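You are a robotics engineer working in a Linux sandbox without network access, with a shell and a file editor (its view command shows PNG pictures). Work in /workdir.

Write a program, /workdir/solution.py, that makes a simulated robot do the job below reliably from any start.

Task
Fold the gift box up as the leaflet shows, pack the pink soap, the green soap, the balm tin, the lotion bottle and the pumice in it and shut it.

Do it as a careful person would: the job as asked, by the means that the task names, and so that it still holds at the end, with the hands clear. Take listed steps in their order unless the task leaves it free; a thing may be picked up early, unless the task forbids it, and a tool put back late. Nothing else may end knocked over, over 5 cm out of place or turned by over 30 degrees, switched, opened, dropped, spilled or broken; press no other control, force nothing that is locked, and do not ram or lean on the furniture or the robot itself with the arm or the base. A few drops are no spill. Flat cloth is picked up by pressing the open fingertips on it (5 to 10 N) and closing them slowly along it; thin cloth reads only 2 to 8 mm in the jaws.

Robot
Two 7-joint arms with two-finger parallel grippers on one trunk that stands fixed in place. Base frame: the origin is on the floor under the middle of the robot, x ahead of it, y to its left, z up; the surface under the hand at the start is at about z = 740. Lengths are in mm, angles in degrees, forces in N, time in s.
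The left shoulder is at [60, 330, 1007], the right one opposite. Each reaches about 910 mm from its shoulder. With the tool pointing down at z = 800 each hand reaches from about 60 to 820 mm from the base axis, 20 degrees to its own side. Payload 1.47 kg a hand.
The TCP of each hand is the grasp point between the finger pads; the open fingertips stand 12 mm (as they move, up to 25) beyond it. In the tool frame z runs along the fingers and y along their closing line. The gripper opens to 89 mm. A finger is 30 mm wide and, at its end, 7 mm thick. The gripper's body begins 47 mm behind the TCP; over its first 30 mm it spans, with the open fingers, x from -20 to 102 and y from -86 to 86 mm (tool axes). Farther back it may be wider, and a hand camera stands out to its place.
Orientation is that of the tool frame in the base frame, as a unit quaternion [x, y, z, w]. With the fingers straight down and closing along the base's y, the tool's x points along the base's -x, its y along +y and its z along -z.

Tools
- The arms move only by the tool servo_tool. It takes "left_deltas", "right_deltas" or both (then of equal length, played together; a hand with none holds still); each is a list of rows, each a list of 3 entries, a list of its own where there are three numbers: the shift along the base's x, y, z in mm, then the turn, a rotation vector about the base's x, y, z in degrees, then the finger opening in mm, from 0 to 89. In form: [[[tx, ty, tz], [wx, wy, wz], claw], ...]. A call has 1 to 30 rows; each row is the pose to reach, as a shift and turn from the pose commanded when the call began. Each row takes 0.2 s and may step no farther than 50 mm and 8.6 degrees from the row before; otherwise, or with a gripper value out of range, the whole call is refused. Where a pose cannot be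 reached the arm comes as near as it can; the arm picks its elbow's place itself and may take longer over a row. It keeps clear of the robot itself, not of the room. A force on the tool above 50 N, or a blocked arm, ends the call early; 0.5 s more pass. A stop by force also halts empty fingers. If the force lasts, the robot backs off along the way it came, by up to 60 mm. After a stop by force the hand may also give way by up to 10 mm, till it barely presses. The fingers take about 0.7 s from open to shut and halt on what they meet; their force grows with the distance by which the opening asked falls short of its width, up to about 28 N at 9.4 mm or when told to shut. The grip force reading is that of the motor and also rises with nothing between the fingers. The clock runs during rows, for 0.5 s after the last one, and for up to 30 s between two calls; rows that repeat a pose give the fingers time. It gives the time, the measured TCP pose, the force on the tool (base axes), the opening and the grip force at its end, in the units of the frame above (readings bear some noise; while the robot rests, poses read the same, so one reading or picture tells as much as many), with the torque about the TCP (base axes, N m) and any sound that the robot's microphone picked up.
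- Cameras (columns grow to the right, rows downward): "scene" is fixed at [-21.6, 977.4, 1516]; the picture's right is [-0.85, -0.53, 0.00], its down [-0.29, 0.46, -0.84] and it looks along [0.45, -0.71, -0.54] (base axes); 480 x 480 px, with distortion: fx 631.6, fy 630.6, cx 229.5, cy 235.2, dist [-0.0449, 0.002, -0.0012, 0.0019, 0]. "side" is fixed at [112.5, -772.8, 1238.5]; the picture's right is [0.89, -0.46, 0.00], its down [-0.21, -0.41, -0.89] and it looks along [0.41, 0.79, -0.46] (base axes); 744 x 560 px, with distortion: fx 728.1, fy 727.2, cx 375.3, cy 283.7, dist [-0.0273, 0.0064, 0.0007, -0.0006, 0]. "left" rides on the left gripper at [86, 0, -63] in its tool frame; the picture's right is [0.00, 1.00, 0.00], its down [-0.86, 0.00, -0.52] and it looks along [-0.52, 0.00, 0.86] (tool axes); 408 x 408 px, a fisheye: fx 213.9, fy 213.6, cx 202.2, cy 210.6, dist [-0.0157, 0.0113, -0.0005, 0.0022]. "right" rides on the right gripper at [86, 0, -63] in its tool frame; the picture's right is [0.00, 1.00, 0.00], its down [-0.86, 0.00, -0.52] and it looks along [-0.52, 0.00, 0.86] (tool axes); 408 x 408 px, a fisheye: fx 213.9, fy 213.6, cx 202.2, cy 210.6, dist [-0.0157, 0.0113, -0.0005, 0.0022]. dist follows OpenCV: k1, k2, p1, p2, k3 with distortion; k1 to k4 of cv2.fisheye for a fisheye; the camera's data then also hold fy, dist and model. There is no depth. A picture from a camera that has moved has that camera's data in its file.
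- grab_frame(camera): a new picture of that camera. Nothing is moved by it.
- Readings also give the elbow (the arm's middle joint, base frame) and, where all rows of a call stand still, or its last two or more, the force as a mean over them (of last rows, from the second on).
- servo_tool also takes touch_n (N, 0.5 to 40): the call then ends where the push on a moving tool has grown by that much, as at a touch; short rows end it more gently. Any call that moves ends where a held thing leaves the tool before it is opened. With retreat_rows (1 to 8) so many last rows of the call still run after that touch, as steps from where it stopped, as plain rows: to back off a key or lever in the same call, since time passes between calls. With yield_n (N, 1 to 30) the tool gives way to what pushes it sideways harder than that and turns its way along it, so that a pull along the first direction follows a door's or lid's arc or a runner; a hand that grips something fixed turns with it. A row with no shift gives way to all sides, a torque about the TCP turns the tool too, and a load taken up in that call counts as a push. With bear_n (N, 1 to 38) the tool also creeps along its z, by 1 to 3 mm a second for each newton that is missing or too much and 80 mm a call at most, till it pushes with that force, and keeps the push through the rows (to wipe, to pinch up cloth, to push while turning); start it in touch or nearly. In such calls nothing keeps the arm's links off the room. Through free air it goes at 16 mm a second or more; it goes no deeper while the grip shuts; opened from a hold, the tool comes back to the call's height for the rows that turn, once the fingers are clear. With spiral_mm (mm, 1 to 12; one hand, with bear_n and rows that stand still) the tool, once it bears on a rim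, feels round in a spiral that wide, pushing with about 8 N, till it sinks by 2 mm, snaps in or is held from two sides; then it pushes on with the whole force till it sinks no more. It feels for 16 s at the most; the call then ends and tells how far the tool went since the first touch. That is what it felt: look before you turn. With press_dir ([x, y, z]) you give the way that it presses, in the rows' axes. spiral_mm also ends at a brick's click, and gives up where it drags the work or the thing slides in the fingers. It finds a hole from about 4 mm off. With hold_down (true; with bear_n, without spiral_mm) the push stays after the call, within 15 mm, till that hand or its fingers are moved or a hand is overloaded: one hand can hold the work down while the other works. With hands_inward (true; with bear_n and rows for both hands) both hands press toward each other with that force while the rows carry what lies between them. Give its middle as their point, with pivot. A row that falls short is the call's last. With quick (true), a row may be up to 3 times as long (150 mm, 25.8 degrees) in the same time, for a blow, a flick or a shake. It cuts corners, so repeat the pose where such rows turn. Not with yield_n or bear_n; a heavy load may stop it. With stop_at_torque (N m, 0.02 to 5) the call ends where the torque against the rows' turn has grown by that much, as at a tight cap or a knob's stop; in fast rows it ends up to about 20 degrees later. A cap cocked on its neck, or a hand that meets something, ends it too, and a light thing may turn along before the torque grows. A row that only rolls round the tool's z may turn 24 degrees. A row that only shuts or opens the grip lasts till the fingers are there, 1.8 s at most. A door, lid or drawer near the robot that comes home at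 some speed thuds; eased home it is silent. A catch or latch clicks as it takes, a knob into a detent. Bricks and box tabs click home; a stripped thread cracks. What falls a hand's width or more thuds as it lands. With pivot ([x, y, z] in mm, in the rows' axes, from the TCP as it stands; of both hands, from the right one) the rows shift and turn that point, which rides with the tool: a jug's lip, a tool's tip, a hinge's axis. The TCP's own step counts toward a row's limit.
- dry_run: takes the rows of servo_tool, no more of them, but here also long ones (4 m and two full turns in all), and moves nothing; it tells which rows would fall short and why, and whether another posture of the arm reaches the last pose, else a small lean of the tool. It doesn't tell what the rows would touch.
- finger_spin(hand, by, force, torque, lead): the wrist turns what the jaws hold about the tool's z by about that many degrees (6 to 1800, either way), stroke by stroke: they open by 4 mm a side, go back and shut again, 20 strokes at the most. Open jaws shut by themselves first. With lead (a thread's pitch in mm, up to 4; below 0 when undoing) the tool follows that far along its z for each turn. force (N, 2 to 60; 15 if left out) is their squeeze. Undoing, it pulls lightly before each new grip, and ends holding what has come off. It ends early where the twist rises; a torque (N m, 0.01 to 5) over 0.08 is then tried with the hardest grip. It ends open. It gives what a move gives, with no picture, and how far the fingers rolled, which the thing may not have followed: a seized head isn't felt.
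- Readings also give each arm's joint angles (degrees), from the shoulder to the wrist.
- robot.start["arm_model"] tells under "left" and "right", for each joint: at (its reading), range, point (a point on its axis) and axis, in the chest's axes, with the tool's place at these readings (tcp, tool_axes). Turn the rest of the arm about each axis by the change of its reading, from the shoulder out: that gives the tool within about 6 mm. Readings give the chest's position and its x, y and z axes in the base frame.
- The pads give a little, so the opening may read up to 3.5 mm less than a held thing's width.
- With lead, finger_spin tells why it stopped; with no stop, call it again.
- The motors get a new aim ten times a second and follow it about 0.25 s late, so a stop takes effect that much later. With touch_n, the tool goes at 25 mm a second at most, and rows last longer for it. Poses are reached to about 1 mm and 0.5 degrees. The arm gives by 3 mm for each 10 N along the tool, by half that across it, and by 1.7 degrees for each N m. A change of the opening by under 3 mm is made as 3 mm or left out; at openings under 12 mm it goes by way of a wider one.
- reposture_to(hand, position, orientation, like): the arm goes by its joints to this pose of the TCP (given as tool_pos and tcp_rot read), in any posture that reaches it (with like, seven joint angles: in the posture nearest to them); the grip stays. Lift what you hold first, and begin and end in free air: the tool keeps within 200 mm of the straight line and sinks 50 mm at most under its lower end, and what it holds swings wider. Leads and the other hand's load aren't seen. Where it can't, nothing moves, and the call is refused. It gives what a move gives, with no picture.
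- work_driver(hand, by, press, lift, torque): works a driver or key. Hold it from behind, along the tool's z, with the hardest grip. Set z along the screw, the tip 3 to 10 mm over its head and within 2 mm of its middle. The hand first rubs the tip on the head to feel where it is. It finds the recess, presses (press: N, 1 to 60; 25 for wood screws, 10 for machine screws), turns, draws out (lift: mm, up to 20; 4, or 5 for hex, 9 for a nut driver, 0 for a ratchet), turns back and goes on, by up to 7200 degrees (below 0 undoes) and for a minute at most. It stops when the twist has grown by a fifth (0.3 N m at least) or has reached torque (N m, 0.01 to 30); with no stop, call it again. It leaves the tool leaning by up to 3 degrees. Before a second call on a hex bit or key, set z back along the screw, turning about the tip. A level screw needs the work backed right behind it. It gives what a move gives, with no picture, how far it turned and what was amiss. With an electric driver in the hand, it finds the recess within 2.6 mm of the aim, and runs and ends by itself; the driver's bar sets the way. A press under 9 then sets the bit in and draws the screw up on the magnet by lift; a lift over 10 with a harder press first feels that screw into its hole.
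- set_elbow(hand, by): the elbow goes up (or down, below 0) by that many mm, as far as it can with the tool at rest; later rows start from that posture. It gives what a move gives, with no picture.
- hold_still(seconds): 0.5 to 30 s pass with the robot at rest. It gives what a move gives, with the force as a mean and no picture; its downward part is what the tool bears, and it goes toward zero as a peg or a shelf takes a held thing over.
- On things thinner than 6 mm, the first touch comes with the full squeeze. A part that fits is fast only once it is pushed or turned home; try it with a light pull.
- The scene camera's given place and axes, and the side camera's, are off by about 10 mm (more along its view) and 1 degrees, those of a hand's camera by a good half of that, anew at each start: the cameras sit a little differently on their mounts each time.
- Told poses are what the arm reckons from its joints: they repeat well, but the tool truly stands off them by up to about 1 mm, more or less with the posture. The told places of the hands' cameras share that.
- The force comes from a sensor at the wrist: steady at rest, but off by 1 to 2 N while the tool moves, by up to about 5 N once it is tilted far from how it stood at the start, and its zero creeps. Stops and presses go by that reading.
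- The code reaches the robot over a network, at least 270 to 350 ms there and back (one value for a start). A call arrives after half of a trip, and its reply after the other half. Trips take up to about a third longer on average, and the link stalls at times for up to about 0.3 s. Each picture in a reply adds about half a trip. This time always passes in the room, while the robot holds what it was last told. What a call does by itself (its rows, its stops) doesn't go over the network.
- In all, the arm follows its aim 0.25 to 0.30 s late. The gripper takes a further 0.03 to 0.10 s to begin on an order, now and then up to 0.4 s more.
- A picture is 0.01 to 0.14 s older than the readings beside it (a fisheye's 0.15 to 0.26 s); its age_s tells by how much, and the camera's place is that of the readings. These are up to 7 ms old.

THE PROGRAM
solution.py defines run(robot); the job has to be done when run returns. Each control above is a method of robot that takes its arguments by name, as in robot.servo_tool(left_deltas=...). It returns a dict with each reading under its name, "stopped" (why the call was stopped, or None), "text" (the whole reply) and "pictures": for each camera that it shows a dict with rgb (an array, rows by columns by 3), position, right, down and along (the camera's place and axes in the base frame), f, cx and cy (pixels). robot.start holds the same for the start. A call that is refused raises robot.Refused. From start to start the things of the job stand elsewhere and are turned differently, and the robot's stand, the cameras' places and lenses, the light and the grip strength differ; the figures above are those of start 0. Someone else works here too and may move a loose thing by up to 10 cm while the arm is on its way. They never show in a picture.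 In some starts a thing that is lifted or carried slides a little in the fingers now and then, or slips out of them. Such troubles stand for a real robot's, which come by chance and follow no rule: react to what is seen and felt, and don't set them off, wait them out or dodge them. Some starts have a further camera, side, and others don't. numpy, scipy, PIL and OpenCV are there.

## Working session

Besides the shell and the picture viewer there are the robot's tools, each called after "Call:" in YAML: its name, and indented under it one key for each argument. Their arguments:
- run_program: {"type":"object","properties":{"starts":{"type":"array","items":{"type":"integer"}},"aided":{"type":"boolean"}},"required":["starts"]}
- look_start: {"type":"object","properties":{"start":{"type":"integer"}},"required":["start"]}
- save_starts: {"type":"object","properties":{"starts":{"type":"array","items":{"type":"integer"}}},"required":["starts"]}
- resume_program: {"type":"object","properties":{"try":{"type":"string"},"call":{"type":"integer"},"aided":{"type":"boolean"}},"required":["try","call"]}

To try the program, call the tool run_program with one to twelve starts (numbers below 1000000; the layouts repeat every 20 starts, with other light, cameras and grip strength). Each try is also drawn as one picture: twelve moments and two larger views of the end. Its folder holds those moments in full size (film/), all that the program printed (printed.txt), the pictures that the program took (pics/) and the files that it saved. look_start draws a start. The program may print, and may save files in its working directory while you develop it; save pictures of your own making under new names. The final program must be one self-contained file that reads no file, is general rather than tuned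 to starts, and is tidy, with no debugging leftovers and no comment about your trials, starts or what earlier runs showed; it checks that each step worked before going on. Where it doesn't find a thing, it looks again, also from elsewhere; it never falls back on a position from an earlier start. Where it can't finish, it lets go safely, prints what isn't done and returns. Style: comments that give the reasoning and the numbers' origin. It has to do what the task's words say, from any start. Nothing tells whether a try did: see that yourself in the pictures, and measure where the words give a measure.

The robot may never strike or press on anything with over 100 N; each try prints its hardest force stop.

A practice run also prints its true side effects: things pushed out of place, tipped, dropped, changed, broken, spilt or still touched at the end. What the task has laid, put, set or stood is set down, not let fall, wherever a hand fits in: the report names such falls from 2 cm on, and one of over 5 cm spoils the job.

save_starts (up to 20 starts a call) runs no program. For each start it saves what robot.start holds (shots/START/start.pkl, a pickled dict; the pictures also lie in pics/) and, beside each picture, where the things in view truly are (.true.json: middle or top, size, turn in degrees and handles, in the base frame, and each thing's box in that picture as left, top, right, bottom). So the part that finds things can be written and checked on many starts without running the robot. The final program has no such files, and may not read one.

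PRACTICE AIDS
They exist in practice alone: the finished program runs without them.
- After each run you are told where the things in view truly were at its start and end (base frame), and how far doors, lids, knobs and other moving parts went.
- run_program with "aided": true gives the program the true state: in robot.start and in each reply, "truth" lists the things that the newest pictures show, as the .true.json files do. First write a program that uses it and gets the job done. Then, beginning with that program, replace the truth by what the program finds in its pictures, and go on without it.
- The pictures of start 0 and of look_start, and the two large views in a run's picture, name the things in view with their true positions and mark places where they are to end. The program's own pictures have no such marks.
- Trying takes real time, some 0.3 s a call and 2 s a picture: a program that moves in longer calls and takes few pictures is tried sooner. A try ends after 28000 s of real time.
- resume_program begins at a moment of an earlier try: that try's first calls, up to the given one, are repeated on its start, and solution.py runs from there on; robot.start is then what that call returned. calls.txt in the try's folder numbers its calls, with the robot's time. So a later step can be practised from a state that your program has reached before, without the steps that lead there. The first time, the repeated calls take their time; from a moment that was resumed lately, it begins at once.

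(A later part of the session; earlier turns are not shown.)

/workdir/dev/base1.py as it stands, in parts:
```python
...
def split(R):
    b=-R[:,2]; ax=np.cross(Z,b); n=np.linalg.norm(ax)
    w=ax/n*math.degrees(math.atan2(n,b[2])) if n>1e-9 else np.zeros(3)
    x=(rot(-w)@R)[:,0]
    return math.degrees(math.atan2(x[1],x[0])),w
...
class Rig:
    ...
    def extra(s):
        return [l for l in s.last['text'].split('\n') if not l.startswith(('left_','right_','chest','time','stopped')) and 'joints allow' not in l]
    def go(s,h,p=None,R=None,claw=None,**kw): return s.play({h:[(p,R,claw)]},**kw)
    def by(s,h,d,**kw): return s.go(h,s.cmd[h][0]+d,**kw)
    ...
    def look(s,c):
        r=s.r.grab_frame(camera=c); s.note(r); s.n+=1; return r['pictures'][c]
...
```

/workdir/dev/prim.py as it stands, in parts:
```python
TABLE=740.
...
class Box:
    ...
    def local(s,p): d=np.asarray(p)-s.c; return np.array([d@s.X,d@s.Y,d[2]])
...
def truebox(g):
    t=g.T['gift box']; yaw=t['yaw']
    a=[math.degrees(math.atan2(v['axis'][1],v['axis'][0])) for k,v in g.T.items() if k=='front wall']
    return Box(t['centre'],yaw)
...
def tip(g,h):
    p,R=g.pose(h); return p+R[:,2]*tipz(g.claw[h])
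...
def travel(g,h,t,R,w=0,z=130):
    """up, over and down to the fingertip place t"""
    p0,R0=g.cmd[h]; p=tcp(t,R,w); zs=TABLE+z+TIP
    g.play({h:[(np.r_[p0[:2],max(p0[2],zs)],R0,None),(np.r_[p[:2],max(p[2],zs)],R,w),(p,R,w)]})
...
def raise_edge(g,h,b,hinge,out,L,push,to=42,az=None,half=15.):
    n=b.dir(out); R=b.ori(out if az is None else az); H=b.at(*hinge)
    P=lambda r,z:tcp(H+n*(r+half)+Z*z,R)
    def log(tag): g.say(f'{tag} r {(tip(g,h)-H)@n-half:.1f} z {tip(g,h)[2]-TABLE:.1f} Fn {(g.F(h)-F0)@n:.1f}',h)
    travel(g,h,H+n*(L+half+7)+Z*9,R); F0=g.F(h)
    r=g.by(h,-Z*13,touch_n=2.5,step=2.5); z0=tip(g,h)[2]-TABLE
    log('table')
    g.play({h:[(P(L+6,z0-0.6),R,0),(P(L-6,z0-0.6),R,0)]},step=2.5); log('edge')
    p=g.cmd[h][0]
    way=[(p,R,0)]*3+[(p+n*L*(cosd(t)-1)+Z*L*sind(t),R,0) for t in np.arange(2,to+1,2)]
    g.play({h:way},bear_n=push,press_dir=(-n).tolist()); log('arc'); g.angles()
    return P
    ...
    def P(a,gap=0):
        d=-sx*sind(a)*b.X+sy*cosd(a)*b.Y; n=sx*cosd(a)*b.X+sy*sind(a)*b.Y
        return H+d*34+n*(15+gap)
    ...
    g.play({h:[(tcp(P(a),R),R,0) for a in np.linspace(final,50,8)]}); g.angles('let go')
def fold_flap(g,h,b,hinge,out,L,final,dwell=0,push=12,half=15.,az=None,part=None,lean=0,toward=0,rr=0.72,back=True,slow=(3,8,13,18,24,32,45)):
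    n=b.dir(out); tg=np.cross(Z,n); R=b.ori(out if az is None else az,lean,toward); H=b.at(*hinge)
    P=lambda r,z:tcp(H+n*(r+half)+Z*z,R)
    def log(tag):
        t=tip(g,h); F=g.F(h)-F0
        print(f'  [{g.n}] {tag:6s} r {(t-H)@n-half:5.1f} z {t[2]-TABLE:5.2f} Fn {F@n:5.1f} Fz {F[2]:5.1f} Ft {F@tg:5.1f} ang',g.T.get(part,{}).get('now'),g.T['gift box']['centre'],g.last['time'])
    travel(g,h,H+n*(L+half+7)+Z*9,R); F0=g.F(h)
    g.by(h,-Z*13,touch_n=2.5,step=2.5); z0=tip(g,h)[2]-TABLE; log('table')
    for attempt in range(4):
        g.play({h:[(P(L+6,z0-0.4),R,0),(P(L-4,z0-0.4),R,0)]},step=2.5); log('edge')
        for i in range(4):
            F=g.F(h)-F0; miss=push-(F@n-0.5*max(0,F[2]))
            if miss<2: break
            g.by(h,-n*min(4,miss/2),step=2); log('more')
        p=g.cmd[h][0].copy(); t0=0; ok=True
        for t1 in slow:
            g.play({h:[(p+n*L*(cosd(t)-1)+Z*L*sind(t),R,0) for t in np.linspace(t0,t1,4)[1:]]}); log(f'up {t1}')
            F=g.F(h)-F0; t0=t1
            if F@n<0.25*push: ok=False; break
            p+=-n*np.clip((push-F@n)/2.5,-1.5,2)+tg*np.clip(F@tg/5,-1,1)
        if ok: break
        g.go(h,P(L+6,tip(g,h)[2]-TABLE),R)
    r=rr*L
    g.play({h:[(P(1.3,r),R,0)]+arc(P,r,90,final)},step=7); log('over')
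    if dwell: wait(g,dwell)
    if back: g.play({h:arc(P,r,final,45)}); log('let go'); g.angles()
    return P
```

Call:
resume_program:
  try: "020_start0"
  call: 60
  aided: true

```text
start 0: the program ran to its end; ended at 267 s after 46 calls; force stops 0; side effects: gift box is still touched; gift box inner is still touched; picture: runs/021_start0/film.png
truly, at the start (base frame, mm): gift box middle [453.0, 130.0, 741.0], turned -54.0 degrees; pink soap middle [478.0, -309.0, 759.0], turned -30.0 degrees; gift box inside top [454.0, 131.0, 743.0], turned -54.0 degrees; green soap middle [622.0, -300.0, 759.0], turned -30.0 degrees; balm tin middle [579.0, -373.0, 758.0], turned -30.0 degrees; lotion bottle middle [522.0, -242.0, 759.0], turned -30.0 degrees; pumice middle [566.0, -176.0, 759.0], turned -30.0 degrees; gift box right side middle [525.0, 33.0, 741.0], turned to 0.0 degrees (shut 90.0, open 0.0); gift box front wall middle [374.0, 72.0, 741.0], turned to -0.0 degrees (shut 90.0, open 0.0); gift box right front ear middle [444.0, -26.0, 741.0], turned to -0.0 degrees (shut 90.0, open 0.0); gift box wall top middle [352.0, 55.0, 741.0], turned to -0.0 degrees (shut 90.0, open 0.0); gift box inner wall middle [330.0, 39.0, 741.0], turned to -0.0 degrees (shut 90.0, open 0.0); gift box back wall middle [532.0, 188.0, 741.0], turned to -0.0 degrees (shut 90.0, open 0.0); gift box right back ear middle [603.0, 91.0, 741.0], turned to 0.0 degrees (shut 90.0, open 0.0); gift box left side middle [381.0, 227.0, 741.0], turned to 0.0 degrees (shut 90.0, open 0.0); gift box left front ear middle [301.0, 168.0, 741.0], turned to -0.0 degrees (shut 90.0, open 0.0)
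truly, at the end (base frame, mm): gift box middle [438.0, 158.0, 741.0], turned -58.0 degrees; pink soap middle [478.0, -309.0, 759.0], turned -30.0 degrees; gift box inside top [440.0, 159.0, 743.0], turned -58.0 degrees; green soap middle [622.0, -300.0, 759.0], turned -30.0 degrees; balm tin middle [579.0, -373.0, 758.0], turned -30.0 degrees; lotion bottle middle [522.0, -242.0, 759.0], turned -30.0 degrees; pumice middle [566.0, -176.0, 759.0], turned -30.0 degrees; gift box inner wall middle [408.0, 139.0, 797.0], turned to 12.2 degrees (shut 90.0, open 0.0); gift box wall top middle [387.0, 126.0, 790.0], turned to 52.8 degrees (shut 90.0, open 0.0); gift box back wall middle [522.0, 210.0, 741.0], turned to 0.2 degrees (shut 90.0, open 0.0); gift box front wall middle [380.0, 121.0, 765.0], turned to 101.4 degrees (shut 90.0, open 0.0); gift box left back ear middle [460.0, 265.0, 773.0], turned to 79.7 degrees (shut 90.0, open 0.0); gift box right back ear middle [548.0, 133.0, 772.0], turned to 70.6 degrees (shut 90.0, open 0.0); gift box left front ear middle [351.0, 205.0, 770.0], turned to 137.9 degrees (shut 90.0, open 0.0); gift box right front ear middle [442.0, 60.0, 770.0], turned to 137.7 degrees (shut 90.0, open 0.0); gift box right side middle [494.0, 70.0, 764.0], turned to 71.6 degrees (shut 90.0, open 0.0)
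truly, parts that move: gift box right side turns from 90 (shut) to 0 (open) degrees: 0 at the start, 0 to 77.8 on the way, 71.6 at the end; gift box front wall turns from 90 (shut) to 0 (open) degrees: -0 at the start, -0 to 101.7 on the way, 101.4 at the end; gift box right front ear turns from 90 (shut) to 0 (open) degrees: -0 at the start, -0 to 137.7 on the way, 137.7 at the end; gift box wall top turns from 90 (shut) to 0 (open) degrees: -0 at the start, -0 to 52.8 on the way, 52.8 at the end; gift box inner wall turns from 90 (shut) to 0 (open) degrees: -0 at the start, -1.6 to 13.4 on the way, 12.2 at the end; gift box back wall turns from 90 (shut) to 0 (open) degrees: -0 at the start, -0 to 0.2 on the way, 0.2 at the end; gift box right back ear turns from 90 (shut) to 0 (open) degrees: 0 at the start, 0 to 70.8 on the way, 70.6 at the end; gift box left side turns from 90 (shut) to 0 (open) degrees: 0 at the start, 0 to 128.7 on the way, 72.5 at the end
t   0.6 ang 82.4 [438.0, 158.0, 741.0] 250.8
     {'right side': 72.6, 'right front ear': 86.9, 'right back ear': 70.6, 'left front ear': 86.9, 'front wall': 82.4, 'left side': 72.5, 'left back ear': 79.8, 'wall top': 10.2, 'inner wall': 5.3} [438.0, 158.0, 741.0] -58.0 0
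  [34] up tip [ -0.1 -91.3  84.4] F [ 1.4 -1.5 -0.6] {'front wall': 82.4, 'wall top': 10.1, 'inner wall': 5.3, 'left side': 72.5, 'right side': 72.6, 'left front ear': 86.9, 'right front ear': 86.9} [438.0, 158.0, 741.0]
  [35] 10 tip [ -0.6 -84.5  85.9] F [ 1.1 -1.1  0.2] {'front wall': 86.9, 'wall top': 9.9, 'inner wall': 5.1, 'left side': 72.5, 'right side': 72.6, 'left front ear': 88.5, 'right front ear': 88.5} [438.0, 158.0, 741.0]
  [36] 20 tip [ -0.7 -78.1  85.3] F [ 1.5 -1.6  1.2] {'front wall': 91.5, 'wall top': 9.8, 'inner wall': 5.1, 'left side': 72.5, 'right side': 72.6, 'left front ear': 93.7, 'right front ear': 93.7} [438.0, 158.0, 741.0]
  [37] 30 tip [ -0.7 -72.3  82.3] F [-0.1 -1.7  2. ] {'front wall': 94.7, 'wall top': 12.0, 'inner wall': 6.3, 'left side': 72.5, 'right side': 72.6, 'left front ear': 105.1, 'right front ear': 105.3} [438.0, 158.0, 741.0]
  [38] 40 tip [ -0.3 -66.2  79.7] F [ 1.  -2.4  3.8] {'front wall': 96.2, 'wall top': 16.2, 'inner wall': 9.6, 'left side': 72.5, 'right side': 72.2, 'left front ear': 112.0, 'right front ear': 111.6} [439.0, 158.0, 741.0]
  [39] 50 tip [ -0.5 -60.8  76.9] F [ 0.8 -1.8  5.8] {'front wall': 98.2, 'wall top': 20.2, 'inner wall': 12.0, 'left side': 72.5, 'right side': 70.5, 'left front ear': 120.1, 'right front ear': 119.6} [439.0, 158.0, 741.0]
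  [40] 60 tip [ -0.7 -56.3  71.8] F [ 0.7 -0.8  6.4] {'front wall': 99.5, 'wall top': 28.8, 'inner wall': 12.2, 'left side': 72.5, 'right side': 68.4, 'left front ear': 123.5, 'right front ear': 122.5} [439.0, 158.0, 741.0]
  [41] 70 tip [ -0.7 -52.6  67.3] F [ 0.5 -0.2  7. ] {'front wall': 100.0, 'wall top': 37.9, 'inner wall': 12.2, 'left side': 72.5, 'right side': 67.0, 'left front ear': 123.3, 'right front ear': 122.1} [439.0, 158.0, 741.0]
  [42] 80 tip [ -0.6 -49.4  62.8] F [0.8 0.8 9.1] {'front wall': 100.9, 'wall top': 45.5, 'inner wall': 12.2, 'left side': 72.5, 'right side': 68.5, 'left front ear': 129.9, 'right front ear': 129.7} [439.0, 158.0, 741.0]
  [43] 90 tip [ -0.8 -47.5  59.2] F [ 2.1 -0.2 13.6] {'front wall': 101.7, 'wall top': 50.8, 'inner wall': 12.2, 'left side': 72.5, 'right side': 70.9, 'left front ear': 136.3, 'right front ear': 136.2} [439.0, 158.0, 741.0]
```

```bash
cd /workdir; head -24 runs/021_start0/printed.txt | cut -c1-200; ls runs/021_start0/pics/*.png; cat > dev/mont.py <<'EOF'
import sys,glob
from PIL import Image
fs=sys.argv[2:]; ims=[Image.open(f).convert('RGB') for f in fs]
H=560; ims=[i.resize((int(i.width*H/i.height),H),Image.LANCZOS) for i in ims]
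rows=[[]]; 
for i in ims:
    if sum(j.width for j in rows[-1])+i.width>1900: rows.append([])
    rows[-1].append(i)
W=max(sum(j.width for j in r) for r in rows); o=Image.new('RGB',(W,H*len(rows)))
for y,r in enumerate(rows):
    x=0
    for j in r: o.paste(j,(x,y*H)); x+=j.width
o.save(sys.argv[1])
EOF
python3 dev/mont.py m.png $(ls runs/021_start0/pics/*.png | tail -6)
```

```text
    touched {'right side': 77.8, 'right front ear': 70.6, 'right back ear': 70.7, 'left front ear': 81.4, 'left side': 72.5, 'left back ear': 79.8} [436.0, 157.0, 741.0] -58.0 0
[4] hold [ 0.1  0.  -0.7] left t 199.2 p [486.9 188.  770.8] err [0. 0. 0.] F [-2.9, -1.0, 28.1] w 0.0 22.0 
     {'right side': 77.8, 'right front ear': 70.6, 'right back ear': 70.7, 'left front ear': 81.4, 'left side': 72.5, 'left back ear': 79.8} [436.0, 157.0, 741.0] -58.0 0
['gift box', 'pink soap', 'inside', 'green soap', 'balm tin', 'lotion bottle', 'pumice', 'right side', 'right front ear', 'right back ear', 'left front ear', 'front wall', 'left side', 'left back ear'
  [9] table  r 108.5 z  0.50 Fn   0.2 Fz   0.2 Ft   0.3 ang 0.0 [437.0, 157.0, 741.0] 213.0
  [10] edge   r 101.5 z  0.50 Fn   8.2 Fz   7.2 Ft   1.8 ang -0.0 [437.0, 157.0, 741.0] 214.8
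  [11] more   r 101.5 z  0.60 Fn  11.8 Fz   9.1 Ft   2.5 ang -0.0 [437.0, 157.0, 741.0] 216.0
  [12] up 2   r 101.2 z  1.30 Fn   8.0 Fz   0.0 Ft   0.2 ang 0.3 [437.0, 157.0, 741.0] 217.4
  [13] up 5   r 100.7 z  6.20 Fn   8.1 Fz   0.3 Ft   0.4 ang 2.5 [437.0, 157.0, 741.0] 218.9
  [14] up 10  r  99.3 z 15.10 Fn   9.2 Fz   1.1 Ft  -0.4 ang 4.8 [437.0, 157.0, 741.0] 220.3
  [15] up 15  r  97.1 z 23.70 Fn   9.5 Fz   1.5 Ft   0.4 ang 6.9 [438.0, 158.0, 741.0] 221.7
  [16] up 22  r  92.7 z 36.00 Fn   7.6 Fz   1.5 Ft  -0.6 ang 11.2 [438.0, 158.0, 741.0] 223.2
  [17] up 32  r  82.9 z 52.70 Fn   6.2 Fz   1.7 Ft   1.0 ang 18.2 [438.0, 158.0, 741.0] 224.6
  [18] up 45  r  63.9 z 71.60 Fn  -0.1 Fz   0.0 Ft   0.1 ang 2.3 [438.0, 158.0, 741.0] 226.0
  [21] edge   r  99.7 z  0.30 Fn   5.2 Fz   5.2 Ft   0.6 ang 2.3 [438.0, 158.0, 741.0] 235.5
  [22] more   r  99.7 z  0.30 Fn  10.8 Fz   8.4 Ft   2.3 ang 2.3 [438.0, 158.0, 741.0] 236.8
  [23] more   r  99.6 z  0.40 Fn  12.5 Fz   9.4 Ft   2.7 ang 2.3 [438.0, 158.0, 741.0] 237.8
  [24] up 2   r  99.4 z  1.30 Fn   8.9 Fz   0.6 Ft   0.6 ang 2.7 [438.0, 158.0, 741.0] 239.2
  [25] up 5   r  98.8 z  6.60 Fn   8.2 Fz   0.9 Ft   0.7 ang 4.3 [438.0, 158.0, 741.0] 240.6
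  [26] up 10  r  97.2 z 15.60 Fn   9.1 Fz   1.5 Ft   1.0 ang 6.5 [438.0, 158.0, 741.0] 242.1
  [27] up 15  r  94.6 z 24.80 Fn   8.5 Fz   2.1 Ft  -0.6 ang 9.4 [438.0, 158.0, 741.0] 243.5
  [28] up 22  r  89.5 z 37.00 Fn   6.6 Fz   1.7 Ft  -0.5 ang 14.1 [438.0, 158.0, 741.0] 244.9
  [29] up 32  r  79.2 z 53.20 Fn   5.4 Fz   1.8 Ft  -0.9 ang 22.7 [438.0, 158.0, 741.0] 246.3
  [30] up 45  r  62.3 z 71.70 Fn   3.9 Fz   1.9 Ft  -0.4 ang 37.0 [438.0, 158.0, 741.0] 247.8
runs/021_start0/pics/083_side.png
runs/021_start0/pics/084_side.png
runs/021_start0/pics/092_right.png
runs/021_start0/pics/120_side.png
runs/021_start0/pics/121_scene.png
runs/021_start0/pics/122_right.png
runs/021_start0/pics/133_side.png
runs/021_start0/pics/134_scene.png
runs/021_start0/pics/135_right.png
```

View /workdir/m.png

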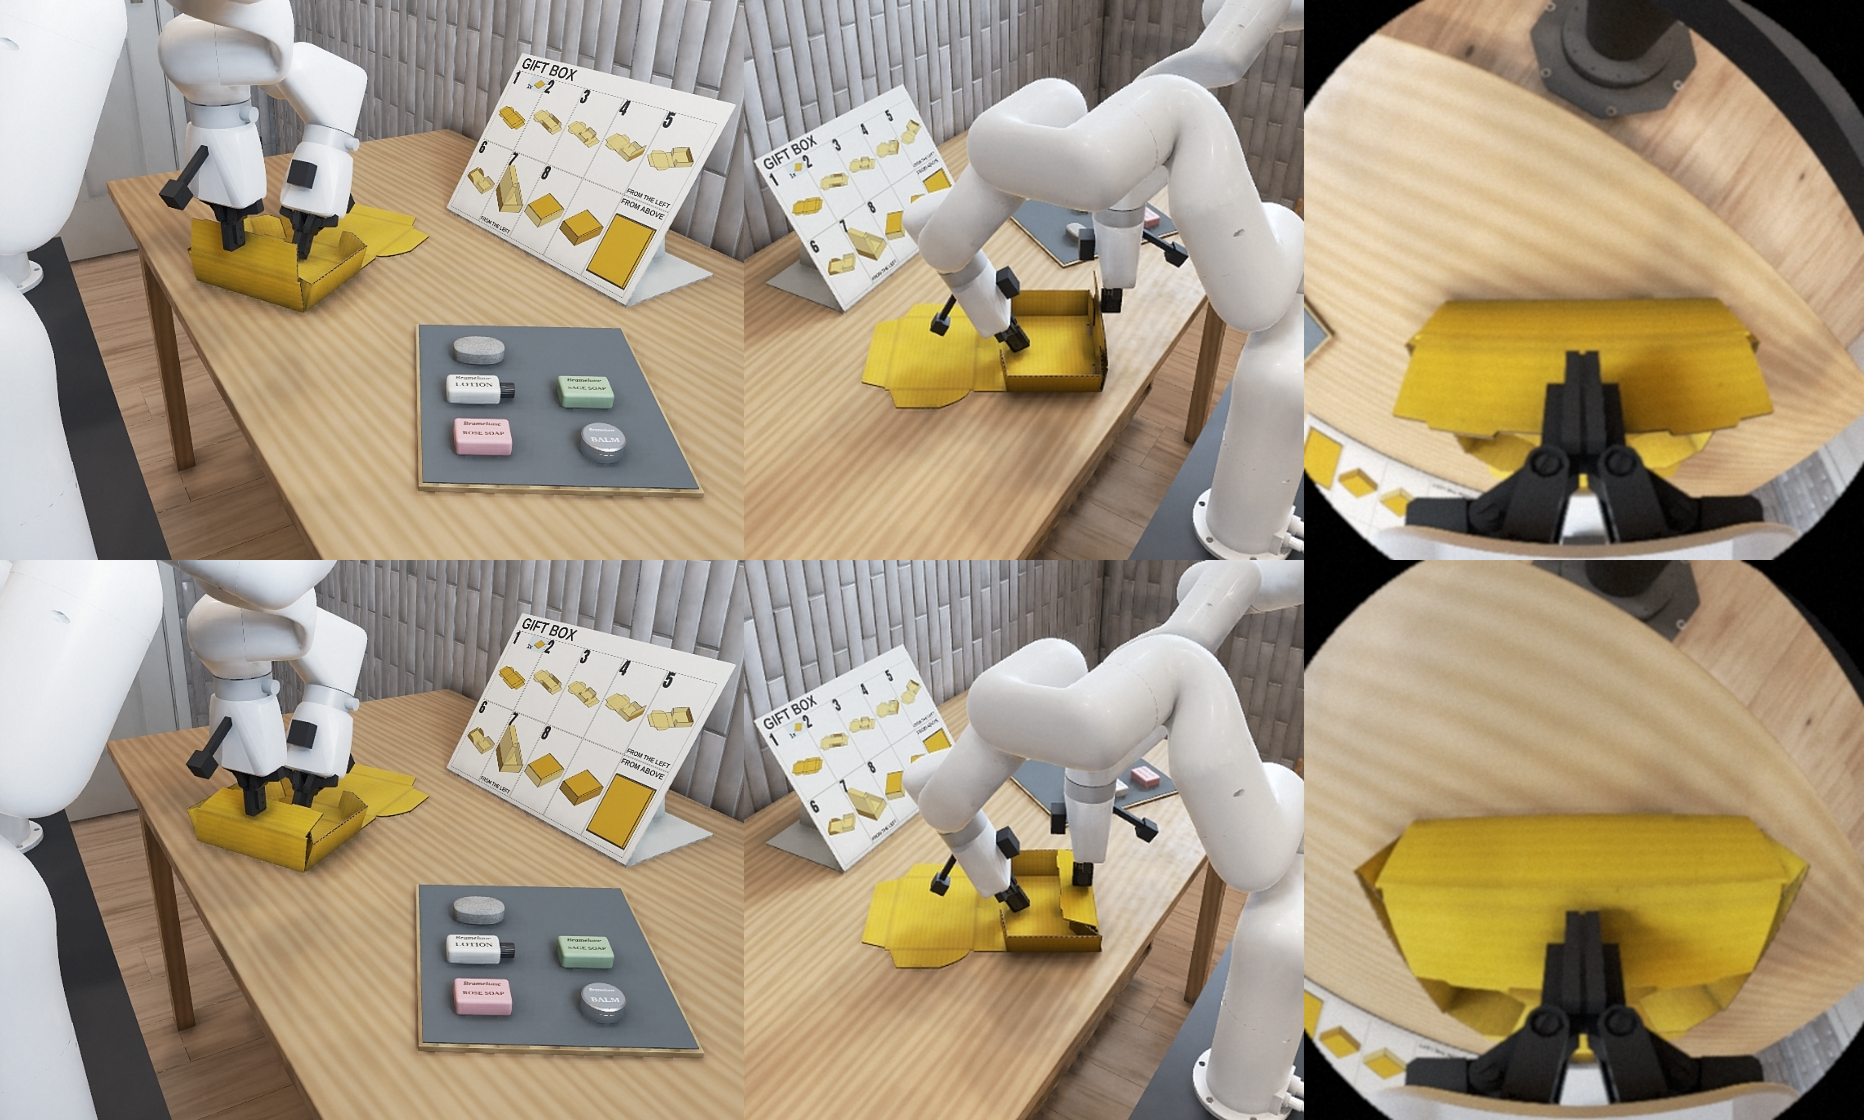

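```bash
cd /workdir/dev; sed -n 60,72p ../runs/021_start0/calls.txt; cat >> prim.py <<'EOF'
def state(g,b,h,tag,parts):
    F=g.F(h); print(f'  [{g.n}] {tag} tip',b.local(tip(g,h)),'F',np.array([F@b.X,F@b.Y,F[2]]),'w',g.last[h+'_width'],' '.join(f"{k}={g.T[k]['now']}" for k in parts if k in g.T),g.T['gift box']['centre'],[l for l in g.last['text'].split('\n') if 'sound' in l or 'click' in l])
FRONT=['front wall','wall top','inner wall','left side','right side','left front ear','right front ear']
EOF
sed -i "s/g.T.get(part,{}).get('now'),g.T/[g.T.get(q,{}).get('now') for q in part.split(',')],g.T/" prim.py
cat > e5.py <<'EOF'
def run(robot):
    g=Rig(robot); h='right'; g.look('right'); b=truebox(g)
    fold_flap(g,h,b,(0,-121.6),-90,54.4,135,part='front wall,wall top,inner wall',push=12); 
    g.look('scene'); g.look('right')
    b=truebox(g)
    fold_flap(g,h,b,(0,-74.4),-90,48.5,90,part='front wall,wall top,inner wall',push=12,back=False)
    state(g,b,h,'up',FRONT)
    g.look('side'); g.look('scene'); g.look('right')
EOF
cat base1.py arm.py prim.py e5.py > ../solution.py
```

```text
60 189.4 s grab_frame
61 189.9 s grab_frame
62 195.1 s servo_tool
63 196.7 s servo_tool
64 199.2 s servo_tool
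65 204.4 s servo_tool
66 208.2 s servo_tool
67 208.5 s grab_frame
68 210.9 s servo_tool
69 213.0 s servo_tool
70 214.8 s servo_tool
71 216.0 s servo_tool
72 217.4 s servo_tool
```

Call:
resume_program:
  try: "021_start0"
  call: 66
  aided: true

```text
start 0: the program ran to its end; ended at 288 s after 52 calls; force stops 1, the hardest at 65 N; side effects: gift box is still touched; picture: runs/022_start0/film.png
truly, at the start (base frame, mm): gift box middle [453.0, 130.0, 741.0], turned -54.0 degrees; pink soap middle [478.0, -309.0, 759.0], turned -30.0 degrees; gift box inside top [454.0, 131.0, 743.0], turned -54.0 degrees; green soap middle [622.0, -300.0, 759.0], turned -30.0 degrees; balm tin middle [579.0, -373.0, 758.0], turned -30.0 degrees; lotion bottle middle [522.0, -242.0, 759.0], turned -30.0 degrees; pumice middle [566.0, -176.0, 759.0], turned -30.0 degrees; gift box right side middle [525.0, 33.0, 741.0], turned to 0.0 degrees (shut 90.0, open 0.0); gift box front wall middle [374.0, 72.0, 741.0], turned to -0.0 degrees (shut 90.0, open 0.0); gift box right front ear middle [444.0, -26.0, 741.0], turned to -0.0 degrees (shut 90.0, open 0.0); gift box wall top middle [352.0, 55.0, 741.0], turned to -0.0 degrees (shut 90.0, open 0.0); gift box inner wall middle [330.0, 39.0, 741.0], turned to -0.0 degrees (shut 90.0, open 0.0); gift box back wall middle [532.0, 188.0, 741.0], turned to -0.0 degrees (shut 90.0, open 0.0); gift box right back ear middle [603.0, 91.0, 741.0], turned to 0.0 degrees (shut 90.0, open 0.0); gift box left side middle [381.0, 227.0, 741.0], turned to 0.0 degrees (shut 90.0, open 0.0); gift box left front ear middle [301.0, 168.0, 741.0], turned to -0.0 degrees (shut 90.0, open 0.0)
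truly, at the end (base frame, mm): gift box middle [441.0, 159.0, 741.0], turned -58.0 degrees; pink soap middle [478.0, -309.0, 759.0], turned -30.0 degrees; gift box inside top [442.0, 160.0, 743.0], turned -58.0 degrees; green soap middle [622.0, -300.0, 759.0], turned -30.0 degrees; balm tin middle [579.0, -373.0, 758.0], turned -30.0 degrees; lotion bottle middle [522.0, -242.0, 759.0], turned -30.0 degrees; pumice middle [566.0, -176.0, 759.0], turned -30.0 degrees; gift box back wall middle [524.0, 211.0, 741.0], turned to 0.0 degrees (shut 90.0, open 0.0); gift box front wall middle [358.0, 106.0, 741.0], turned to -0.0 degrees (shut 90.0, open 0.0); gift box inner wall middle [319.0, 82.0, 761.0], turned to 44.3 degrees (shut 90.0, open 0.0); gift box wall top middle [334.0, 92.0, 742.0], turned to 6.6 degrees (shut 90.0, open 0.0); gift box right back ear middle [549.0, 136.0, 770.0], turned to 70.6 degrees (shut 90.0, open 0.0); gift box left back ear middle [463.0, 265.0, 772.0], turned to 79.7 degrees (shut 90.0, open 0.0); gift box left front ear middle [337.0, 183.0, 773.0], turned to 81.3 degrees (shut 90.0, open 0.0); gift box right front ear middle [413.0, 53.0, 771.0], turned to 70.7 degrees (shut 90.0, open 0.0); gift box right side middle [495.0, 73.0, 765.0], turned to 77.7 degrees (shut 90.0, open 0.0)
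truly, parts that move: gift box right side turns from 90 (shut) to 0 (open) degrees: 0 at the start, 0 to 77.8 on the way, 77.7 at the end; gift box front wall turns from 90 (shut) to 0 (open) degrees: -0 at the start, -0 to 5.7 on the way, -0 at the end; gift box right front ear turns from 90 (shut) to 0 (open) degrees: -0 at the start, -0 to 77.6 on the way, 70.7 at the end; gift box wall top turns from 90 (shut) to 0 (open) degrees: -0 at the start, -0 to 29.8 on the way, 6.6 at the end; gift box inner wall turns from 90 (shut) to 0 (open) degrees: -0 at the start, -0 to 112.7 on the way, 44.3 at the end; gift box back wall turns from 90 (shut) to 0 (open) degrees: -0 at the start, -0 to 0.2 on the way, 0 at the end; gift box right back ear turns from 90 (shut) to 0 (open) degrees: 0 at the start, 0 to 70.7 on the way, 70.6 at the end; gift box left side turns from 90 (shut) to 0 (open) degrees: 0 at the start, 0 to 72.5 on the way, 72.5 at the end
ardest at 65 N']
  [33] up 3   r  29.6 z 36.50 Fn   0.2 Fz   0.1 Ft  -0.5 ang [-0.0, 6.5, 44.3] [441.0, 159.0, 741.0] 261.7
   ~ 34 ['stops so far: 1, the hardest at 65 N']
   ~ 35 ['stops so far: 1, the hardest at 65 N']
  [35] edge   r  45.9 z 33.50 Fn  -0.2 Fz  -0.1 Ft  -0.3 ang [-0.0, 6.5, 44.3] [441.0, 159.0, 741.0] 264.8
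   ~ 36 ['stops so far: 1, the hardest at 65 N']
  [36] more   r  42.0 z 33.80 Fn   0.4 Fz   0.0 Ft  -0.3 ang [-0.0, 6.5, 44.3] [441.0, 159.0, 741.0] 266.2
   ~ 37 ['stops so far: 1, the hardest at 65 N']
  [37] more   r  38.2 z 33.90 Fn   0.1 Fz  -0.3 Ft  -0.4 ang [-0.0, 6.5, 44.3] [441.0, 159.0, 741.0] 267.6
   ~ 38 ['stops so far: 1, the hardest at 65 N']
  [38] more   r  33.8 z 34.20 Fn  -0.1 Fz   0.2 Ft  -0.3 ang [-0.0, 6.5, 44.3] [441.0, 159.0, 741.0] 269.1
   ~ 39 ['stops so far: 1, the hardest at 65 N']
  [39] more   r  30.3 z 34.20 Fn  -0.1 Fz   0.1 Ft  -0.3 ang [-0.0, 6.5, 44.3] [441.0, 159.0, 741.0] 270.5
   ~ 40 ['stops so far: 1, the hardest at 65 N']
  [40] up 3   r  30.2 z 36.40 Fn   0.1 Fz  -0.1 Ft  -0.3 ang [-0.0, 6.5, 44.3] [441.0, 159.0, 741.0] 271.9
   ~ 41 ['stops so far: 1, the hardest at 65 N']
   ~ 42 ['stops so far: 1, the hardest at 65 N']
  [42] edge   r  45.9 z 34.20 Fn   0.1 Fz  -0.1 Ft  -0.6 ang [-0.0, 6.5, 44.3] [441.0, 159.0, 741.0] 275.0
   ~ 43 ['stops so far: 1, the hardest at 65 N']
  [43] more   r  41.8 z 34.10 Fn  -0.3 Fz  -0.1 Ft  -0.4 ang [-0.0, 6.5, 44.3] [441.0, 159.0, 741.0] 276.4
   ~ 44 ['stops so far: 1, the hardest at 65 N']
  [44] more   r  38.1 z 34.20 Fn   0.0 Fz   0.1 Ft  -0.1 ang [-0.0, 6.5, 44.3] [441.0, 159.0, 741.0] 277.8
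   ~ 45 ['stops so far: 1, the hardest at 65 N']
  [45] more   r  33.6 z 34.00 Fn  -0.2 Fz   0.2 Ft  -0.3 ang [-0.0, 6.5, 44.3] [441.0, 159.0, 741.0] 279.3
   ~ 46 ['stops so far: 1, the hardest at 65 N']
  [46] more   r  30.3 z 34.20 Fn   0.2 Fz  -0.1 Ft  -0.5 ang [-0.0, 6.5, 44.3] [441.0, 159.0, 741.0] 280.7
   ~ 47 ['stops so far: 1, the hardest at 65 N']
  [47] up 3   r  30.2 z 36.40 Fn  -0.2 Fz   0.0 Ft  -0.1 ang [-0.0, 6.5, 44.3] [441.0, 159.0, 741.0] 282.1
   ~ 48 ['stops so far: 1, the hardest at 65 N']
   ~ 49 ['stops so far: 1, the hardest at 65 N']
  [49] over   r   2.2 z 37.30 Fn  -0.5 Fz  -0.2 Ft  -0.4 ang [-0.0, 6.6, 44.3] [441.0, 159.0, 741.0] 286.1
  [49] up tip [ -1.  -91.6  37.3] F [ 0.7  0.6 -0.3] w 0.0 front wall=-0.0 wall top=6.6 inner wall=44.3 left side=72.5 right side=77.7 left front ear=81.3 right front ear=70.7 [441.0, 159.0, 741.0] []
```

```bash
cd /workdir; head -20 runs/022_start0/printed.txt | cut -c1-200; python3 dev/mont.py m.png $(ls runs/022_start0/pics/*.png | tail -5)
```

```text
  [3] table  r  61.4 z  0.40 Fn   0.3 Fz   0.5 Ft   0.1 ang [0.0, -0.0, -0.0] [437.0, 157.0, 741.0] 212.8
  [4] edge   r  54.3 z  0.30 Fn   8.4 Fz   7.5 Ft   1.8 ang [-0.0, -0.0, -0.0] [437.0, 157.0, 741.0] 214.6
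  [5] more   r  54.1 z  0.40 Fn  15.3 Fz  11.0 Ft   1.6 ang [-0.0, -0.0, -0.0] [437.0, 157.0, 741.0] 215.8
  [6] more   r  53.8 z  0.40 Fn  15.4 Fz  10.9 Ft   1.5 ang [-0.0, -0.0, -0.0] [437.0, 157.0, 741.0] 216.9
  [7] more   r  53.4 z  0.60 Fn  17.2 Fz  12.1 Ft   1.9 ang [-0.0, -0.0, -0.0] [437.0, 157.0, 741.0] 217.9
  [8] up 3   r  52.9 z  0.60 Fn  14.0 Fz   3.7 Ft  -0.2 ang [-0.0, -0.0, -0.0] [438.0, 158.0, 741.0] 219.3
  [9] up 8   r  52.3 z  4.10 Fn  11.3 Fz   0.1 Ft  -0.2 ang [1.7, 0.3, 0.1] [438.0, 158.0, 741.0] 220.8
  [10] up 13  r  51.4 z  9.10 Fn  11.0 Fz   1.1 Ft  -0.1 ang [3.0, 2.1, 1.7] [439.0, 158.0, 741.0] 222.2
  [11] up 18  r  50.5 z 13.90 Fn  13.4 Fz   1.3 Ft  -0.3 ang [3.6, 4.2, 3.7] [439.0, 158.0, 741.0] 223.7
  [12] up 24  r  49.0 z 18.40 Fn  12.9 Fz   1.6 Ft   1.2 ang [4.3, 6.2, 5.6] [439.0, 158.0, 741.0] 225.1
  [13] up 32  r  46.6 z 25.80 Fn  14.0 Fz   3.1 Ft   0.1 ang [5.0, 9.9, 9.4] [439.0, 159.0, 741.0] 226.5
  [14] up 45  r  36.4 z 37.60 Fn  10.2 Fz   4.7 Ft   0.1 ang [0.5, 27.4, 18.5] [440.0, 159.0, 741.0] 227.9
  [15] over   r -24.8 z 29.60 Fn   4.3 Fz   2.2 Ft  -0.2 ang [5.7, 29.8, 112.7] [440.0, 159.0, 741.0] 231.2
  [16] let go r  27.6 z 27.40 Fn   0.4 Fz   0.7 Ft  -0.0 ang [1.2, 13.0, 57.7] [440.0, 159.0, 741.0] 235.2
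     {'right back ear': 70.6, 'left back ear': 79.8, 'right side': 77.8, 'left side': 72.5, 'inner wall': 57.7, 'wall top': 13.0, 'left front ear': 81.4, 'front wall': 1.2, 'right front ear': 70.8} [4
   ~ 19 ['stops so far: 1, the hardest at 65 N']
!! stopped in row 8 (right hand): the force on the tool passed its limit at 65 N (the readings are from after the stop); the commanded pose is now the measured one ['stops so far: 1, the hardest at 65
   ~ 20 ['stops so far: 1, the hardest at 65 N']
  [20] table  r  40.9 z 33.41 Fn  -0.2 Fz   0.3 Ft  -0.2 ang [-0.0, 7.1, 52.1] [440.0, 159.0, 741.0] 241.5
   ~ 21 ['stops so far: 1, the hardest at 65 N']
```

View /workdir/m.png

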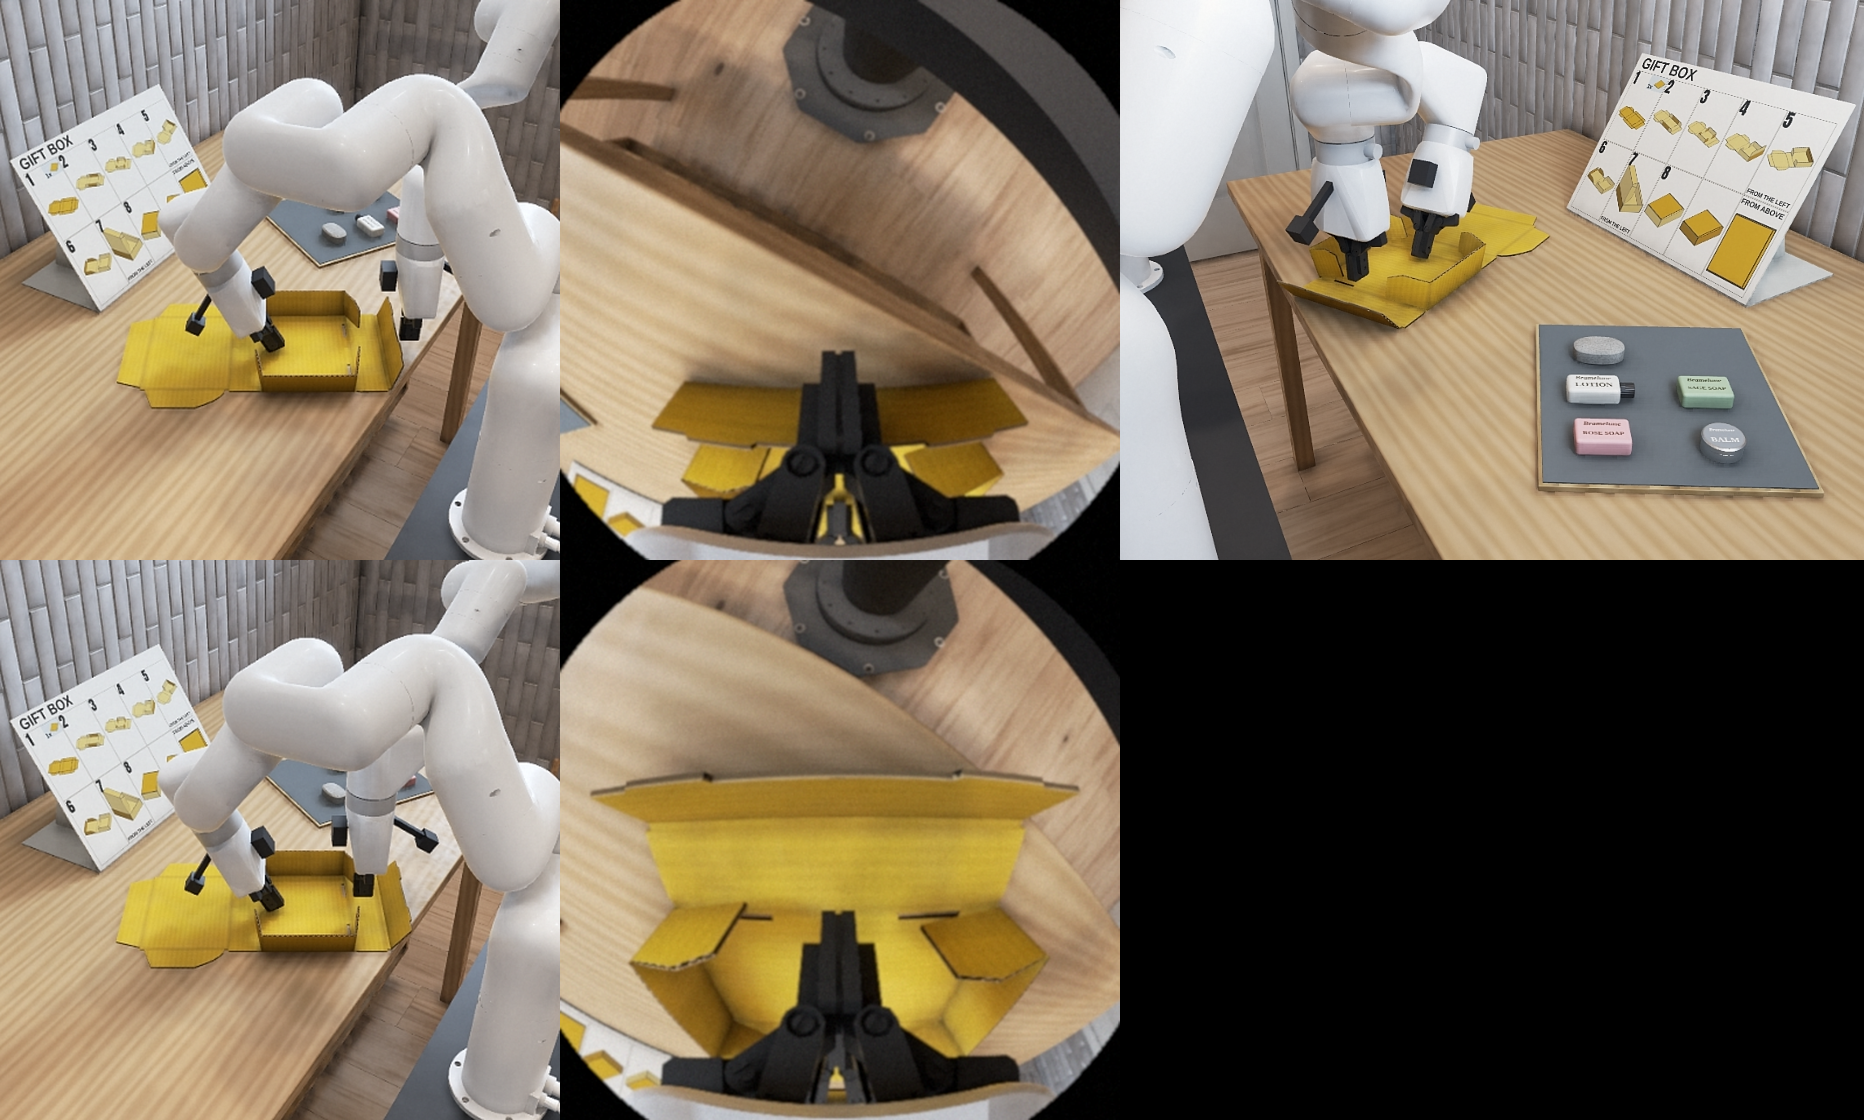

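```bash
cd /workdir/dev; python3 - <<'EOF'
s=open('prim.py').read()
s=s.replace("slow=(3,8,13,18,24,32,45)):","slow=(3,8,13,18,24,32,45),near=False):")
s=s.replace("    travel(g,h,H+n*(L+half+7)+Z*9,R); F0=g.F(h)\n    g.by(h,-Z*13,touch_n=2.5,step=2.5); z0=tip(g,h)[2]-TABLE; log('table')\n    for attempt","    if near: g.go(h,P(L+7,9),R)\n    else: travel(g,h,H+n*(L+half+7)+Z*9,R)\n    F0=g.F(h)\n    g.by(h,-Z*13,touch_n=2.5,step=2.5); z0=tip(g,h)[2]-TABLE; log('table')\n    for attempt")
s=s.replace("        if ok: break\n        g.go(h,P(L+6,tip(g,h)[2]-TABLE),R)\n","        if ok: break\n        if attempt==1: raise Exception('no lift')\n        g.go(h,P(L+6,tip(g,h)[2]-TABLE),R)\n")
open('prim.py','w').write(s)
s=open('base1.py').read()
s=s.replace("'chest','time','stopped')","'chest','time','stopped','stops so')")
open('base1.py','w').write(s)
EOF
cat > e5.py <<'EOF'
def run(robot):
    g=Rig(robot); h='right'; g.look('right'); b=truebox(g)
    fold_flap(g,h,b,(0,-74.4),-90,55.5,90,part='front wall,wall top,inner wall',push=12,back=False,near=True,rr=0.62)
    state(g,b,h,'up',FRONT)
    g.look('side'); g.look('scene'); g.look('right')
EOF
cat base1.py arm.py prim.py e5.py > ../solution.py; sed -n 80,85p ../runs/022_start0/calls.txt
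```

```text
80 227.9 s servo_tool
81 231.2 s servo_tool
82 235.2 s servo_tool
83 235.5 s grab_frame
84 235.9 s grab_frame
85 238.7 s servo_tool
```

Call:
resume_program:
  try: "022_start0"
  call: 82
  aided: true

```text
start 0: the program ran to its end; ended at 256 s after 16 calls; force stops 0; side effects: gift box is still touched; gift box front is still touched; picture: runs/023_start0/film.png
truly, at the start (base frame, mm): gift box middle [453.0, 130.0, 741.0], turned -54.0 degrees; pink soap middle [478.0, -309.0, 759.0], turned -30.0 degrees; gift box inside top [454.0, 131.0, 743.0], turned -54.0 degrees; green soap middle [622.0, -300.0, 759.0], turned -30.0 degrees; balm tin middle [579.0, -373.0, 758.0], turned -30.0 degrees; lotion bottle middle [522.0, -242.0, 759.0], turned -30.0 degrees; pumice middle [566.0, -176.0, 759.0], turned -30.0 degrees; gift box right side middle [525.0, 33.0, 741.0], turned to 0.0 degrees (shut 90.0, open 0.0); gift box front wall middle [374.0, 72.0, 741.0], turned to -0.0 degrees (shut 90.0, open 0.0); gift box right front ear middle [444.0, -26.0, 741.0], turned to -0.0 degrees (shut 90.0, open 0.0); gift box wall top middle [352.0, 55.0, 741.0], turned to -0.0 degrees (shut 90.0, open 0.0); gift box inner wall middle [330.0, 39.0, 741.0], turned to -0.0 degrees (shut 90.0, open 0.0); gift box back wall middle [532.0, 188.0, 741.0], turned to -0.0 degrees (shut 90.0, open 0.0); gift box right back ear middle [603.0, 91.0, 741.0], turned to 0.0 degrees (shut 90.0, open 0.0); gift box left side middle [381.0, 227.0, 741.0], turned to 0.0 degrees (shut 90.0, open 0.0); gift box left front ear middle [301.0, 168.0, 741.0], turned to -0.0 degrees (shut 90.0, open 0.0)
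truly, at the end (base frame, mm): gift box middle [441.0, 159.0, 741.0], turned -58.0 degrees; pink soap middle [478.0, -309.0, 759.0], turned -30.0 degrees; gift box inside top [442.0, 160.0, 743.0], turned -58.0 degrees; green soap middle [622.0, -300.0, 759.0], turned -30.0 degrees; balm tin middle [579.0, -373.0, 758.0], turned -30.0 degrees; lotion bottle middle [522.0, -242.0, 759.0], turned -30.0 degrees; pumice middle [566.0, -176.0, 759.0], turned -30.0 degrees; gift box wall top middle [377.0, 120.0, 793.0], turned to 11.0 degrees (shut 90.0, open 0.0); gift box front wall middle [377.0, 120.0, 766.0], turned to 88.6 degrees (shut 90.0, open 0.0); gift box inner wall middle [396.0, 131.0, 807.0], turned to 53.5 degrees (shut 90.0, open 0.0); gift box back wall middle [524.0, 212.0, 741.0], turned to 0.2 degrees (shut 90.0, open 0.0); gift box left back ear middle [463.0, 266.0, 772.0], turned to 79.8 degrees (shut 90.0, open 0.0); gift box right back ear middle [550.0, 135.0, 772.0], turned to 70.6 degrees (shut 90.0, open 0.0); gift box right front ear middle [423.0, 59.0, 773.0], turned to 94.9 degrees (shut 90.0, open 0.0); gift box left front ear middle [343.0, 188.0, 773.0], turned to 95.3 degrees (shut 90.0, open 0.0); gift box right side middle [496.0, 72.0, 765.0], turned to 72.8 degrees (shut 90.0, open 0.0)
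truly, parts that move: gift box right side turns from 90 (shut) to 0 (open) degrees: 0 at the start, 0 to 77.8 on the way, 72.8 at the end; gift box front wall turns from 90 (shut) to 0 (open) degrees: -0 at the start, -0 to 88.6 on the way, 88.6 at the end; gift box right front ear turns from 90 (shut) to 0 (open) degrees: -0 at the start, -0 to 94.9 on the way, 94.9 at the end; gift box wall top turns from 90 (shut) to 0 (open) degrees: -0 at the start, -0 to 29.8 on the way, 11 at the end; gift box inner wall turns from 90 (shut) to 0 (open) degrees: -0 at the start, -0 to 112.7 on the way, 53.5 at the end; gift box back wall turns from 90 (shut) to 0 (open) degrees: -0 at the start, -0 to 0.2 on the way, 0.2 at the end; gift box right back ear turns from 90 (shut) to 0 (open) degrees: 0 at the start, 0 to 70.7 on the way, 70.6 at the end; gift box left side turns from 90 (shut) to 0 (open) degrees: 0 at the start, 0 to 72.5 on the way, 72.5 at the end
  [3] table  r  63.8 z  0.40 Fn   0.6 Fz   0.2 Ft   0.4 ang [0.3, 13.8, 66.1] [440.0, 159.0, 741.0] 239.6
  [4] edge   r  56.6 z  0.30 Fn  11.8 Fz   7.6 Ft   2.5 ang [0.3, 16.2, 75.5] [440.0, 159.0, 741.0] 241.4
  [5] more   r  56.5 z  0.40 Fn  15.9 Fz   9.9 Ft   3.5 ang [0.3, 16.7, 75.5] [440.0, 159.0, 741.0] 242.4
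  [6] up 3   r  56.2 z  0.50 Fn  10.9 Fz   1.7 Ft   1.2 ang [0.3, 16.8, 75.5] [440.0, 159.0, 741.0] 243.9
  [7] up 8   r  55.8 z  4.30 Fn  11.4 Fz   0.1 Ft  -0.2 ang [4.2, 16.8, 71.7] [440.0, 159.0, 741.0] 245.3
  [8] up 13  r  54.9 z  9.50 Fn  11.4 Fz   0.1 Ft  -0.5 ang [9.5, 16.8, 68.2] [440.0, 159.0, 741.0] 246.7
  [9] up 18  r  53.2 z 14.30 Fn  11.4 Fz  -0.1 Ft   0.2 ang [14.6, 16.8, 68.2] [440.0, 159.0, 741.0] 248.1
  [10] up 24  r  50.7 z 19.80 Fn  11.5 Fz   1.5 Ft  -0.0 ang [20.8, 17.0, 67.5] [440.0, 159.0, 741.0] 249.6
  [11] up 32  r  46.3 z 28.00 Fn  13.2 Fz   4.4 Ft   1.3 ang [30.5, 17.0, 63.2] [441.0, 159.0, 741.0] 251.0
  [12] up 45  r  35.2 z 40.00 Fn   6.6 Fz   3.1 Ft   0.2 ang [48.6, 16.5, 58.1] [441.0, 160.0, 741.0] 252.4
  [13] over   r   2.2 z 34.60 Fn   2.3 Fz  -1.3 Ft  -0.7 ang [88.6, 11.0, 53.5] [441.0, 160.0, 741.0] 254.7
  [13] up tip [  0.2 -91.6  34.6] F [ 0.1 -2.7 -1.1] w 0.0 front wall=88.6 wall top=11.0 inner wall=53.5 left side=72.5 right side=72.8 left front ear=95.3 right front ear=94.9 [441.0, 160.0, 741.0] []
```

```bash
cd /workdir; python3 dev/mont.py m.png $(ls runs/023_start0/pics/*.png | tail -3); tail -4 runs/023_start0/calls.txt
```

```text
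95 254.7 s servo_tool
96 255.0 s grab_frame
97 255.4 s grab_frame
98 255.9 s grab_frame
```

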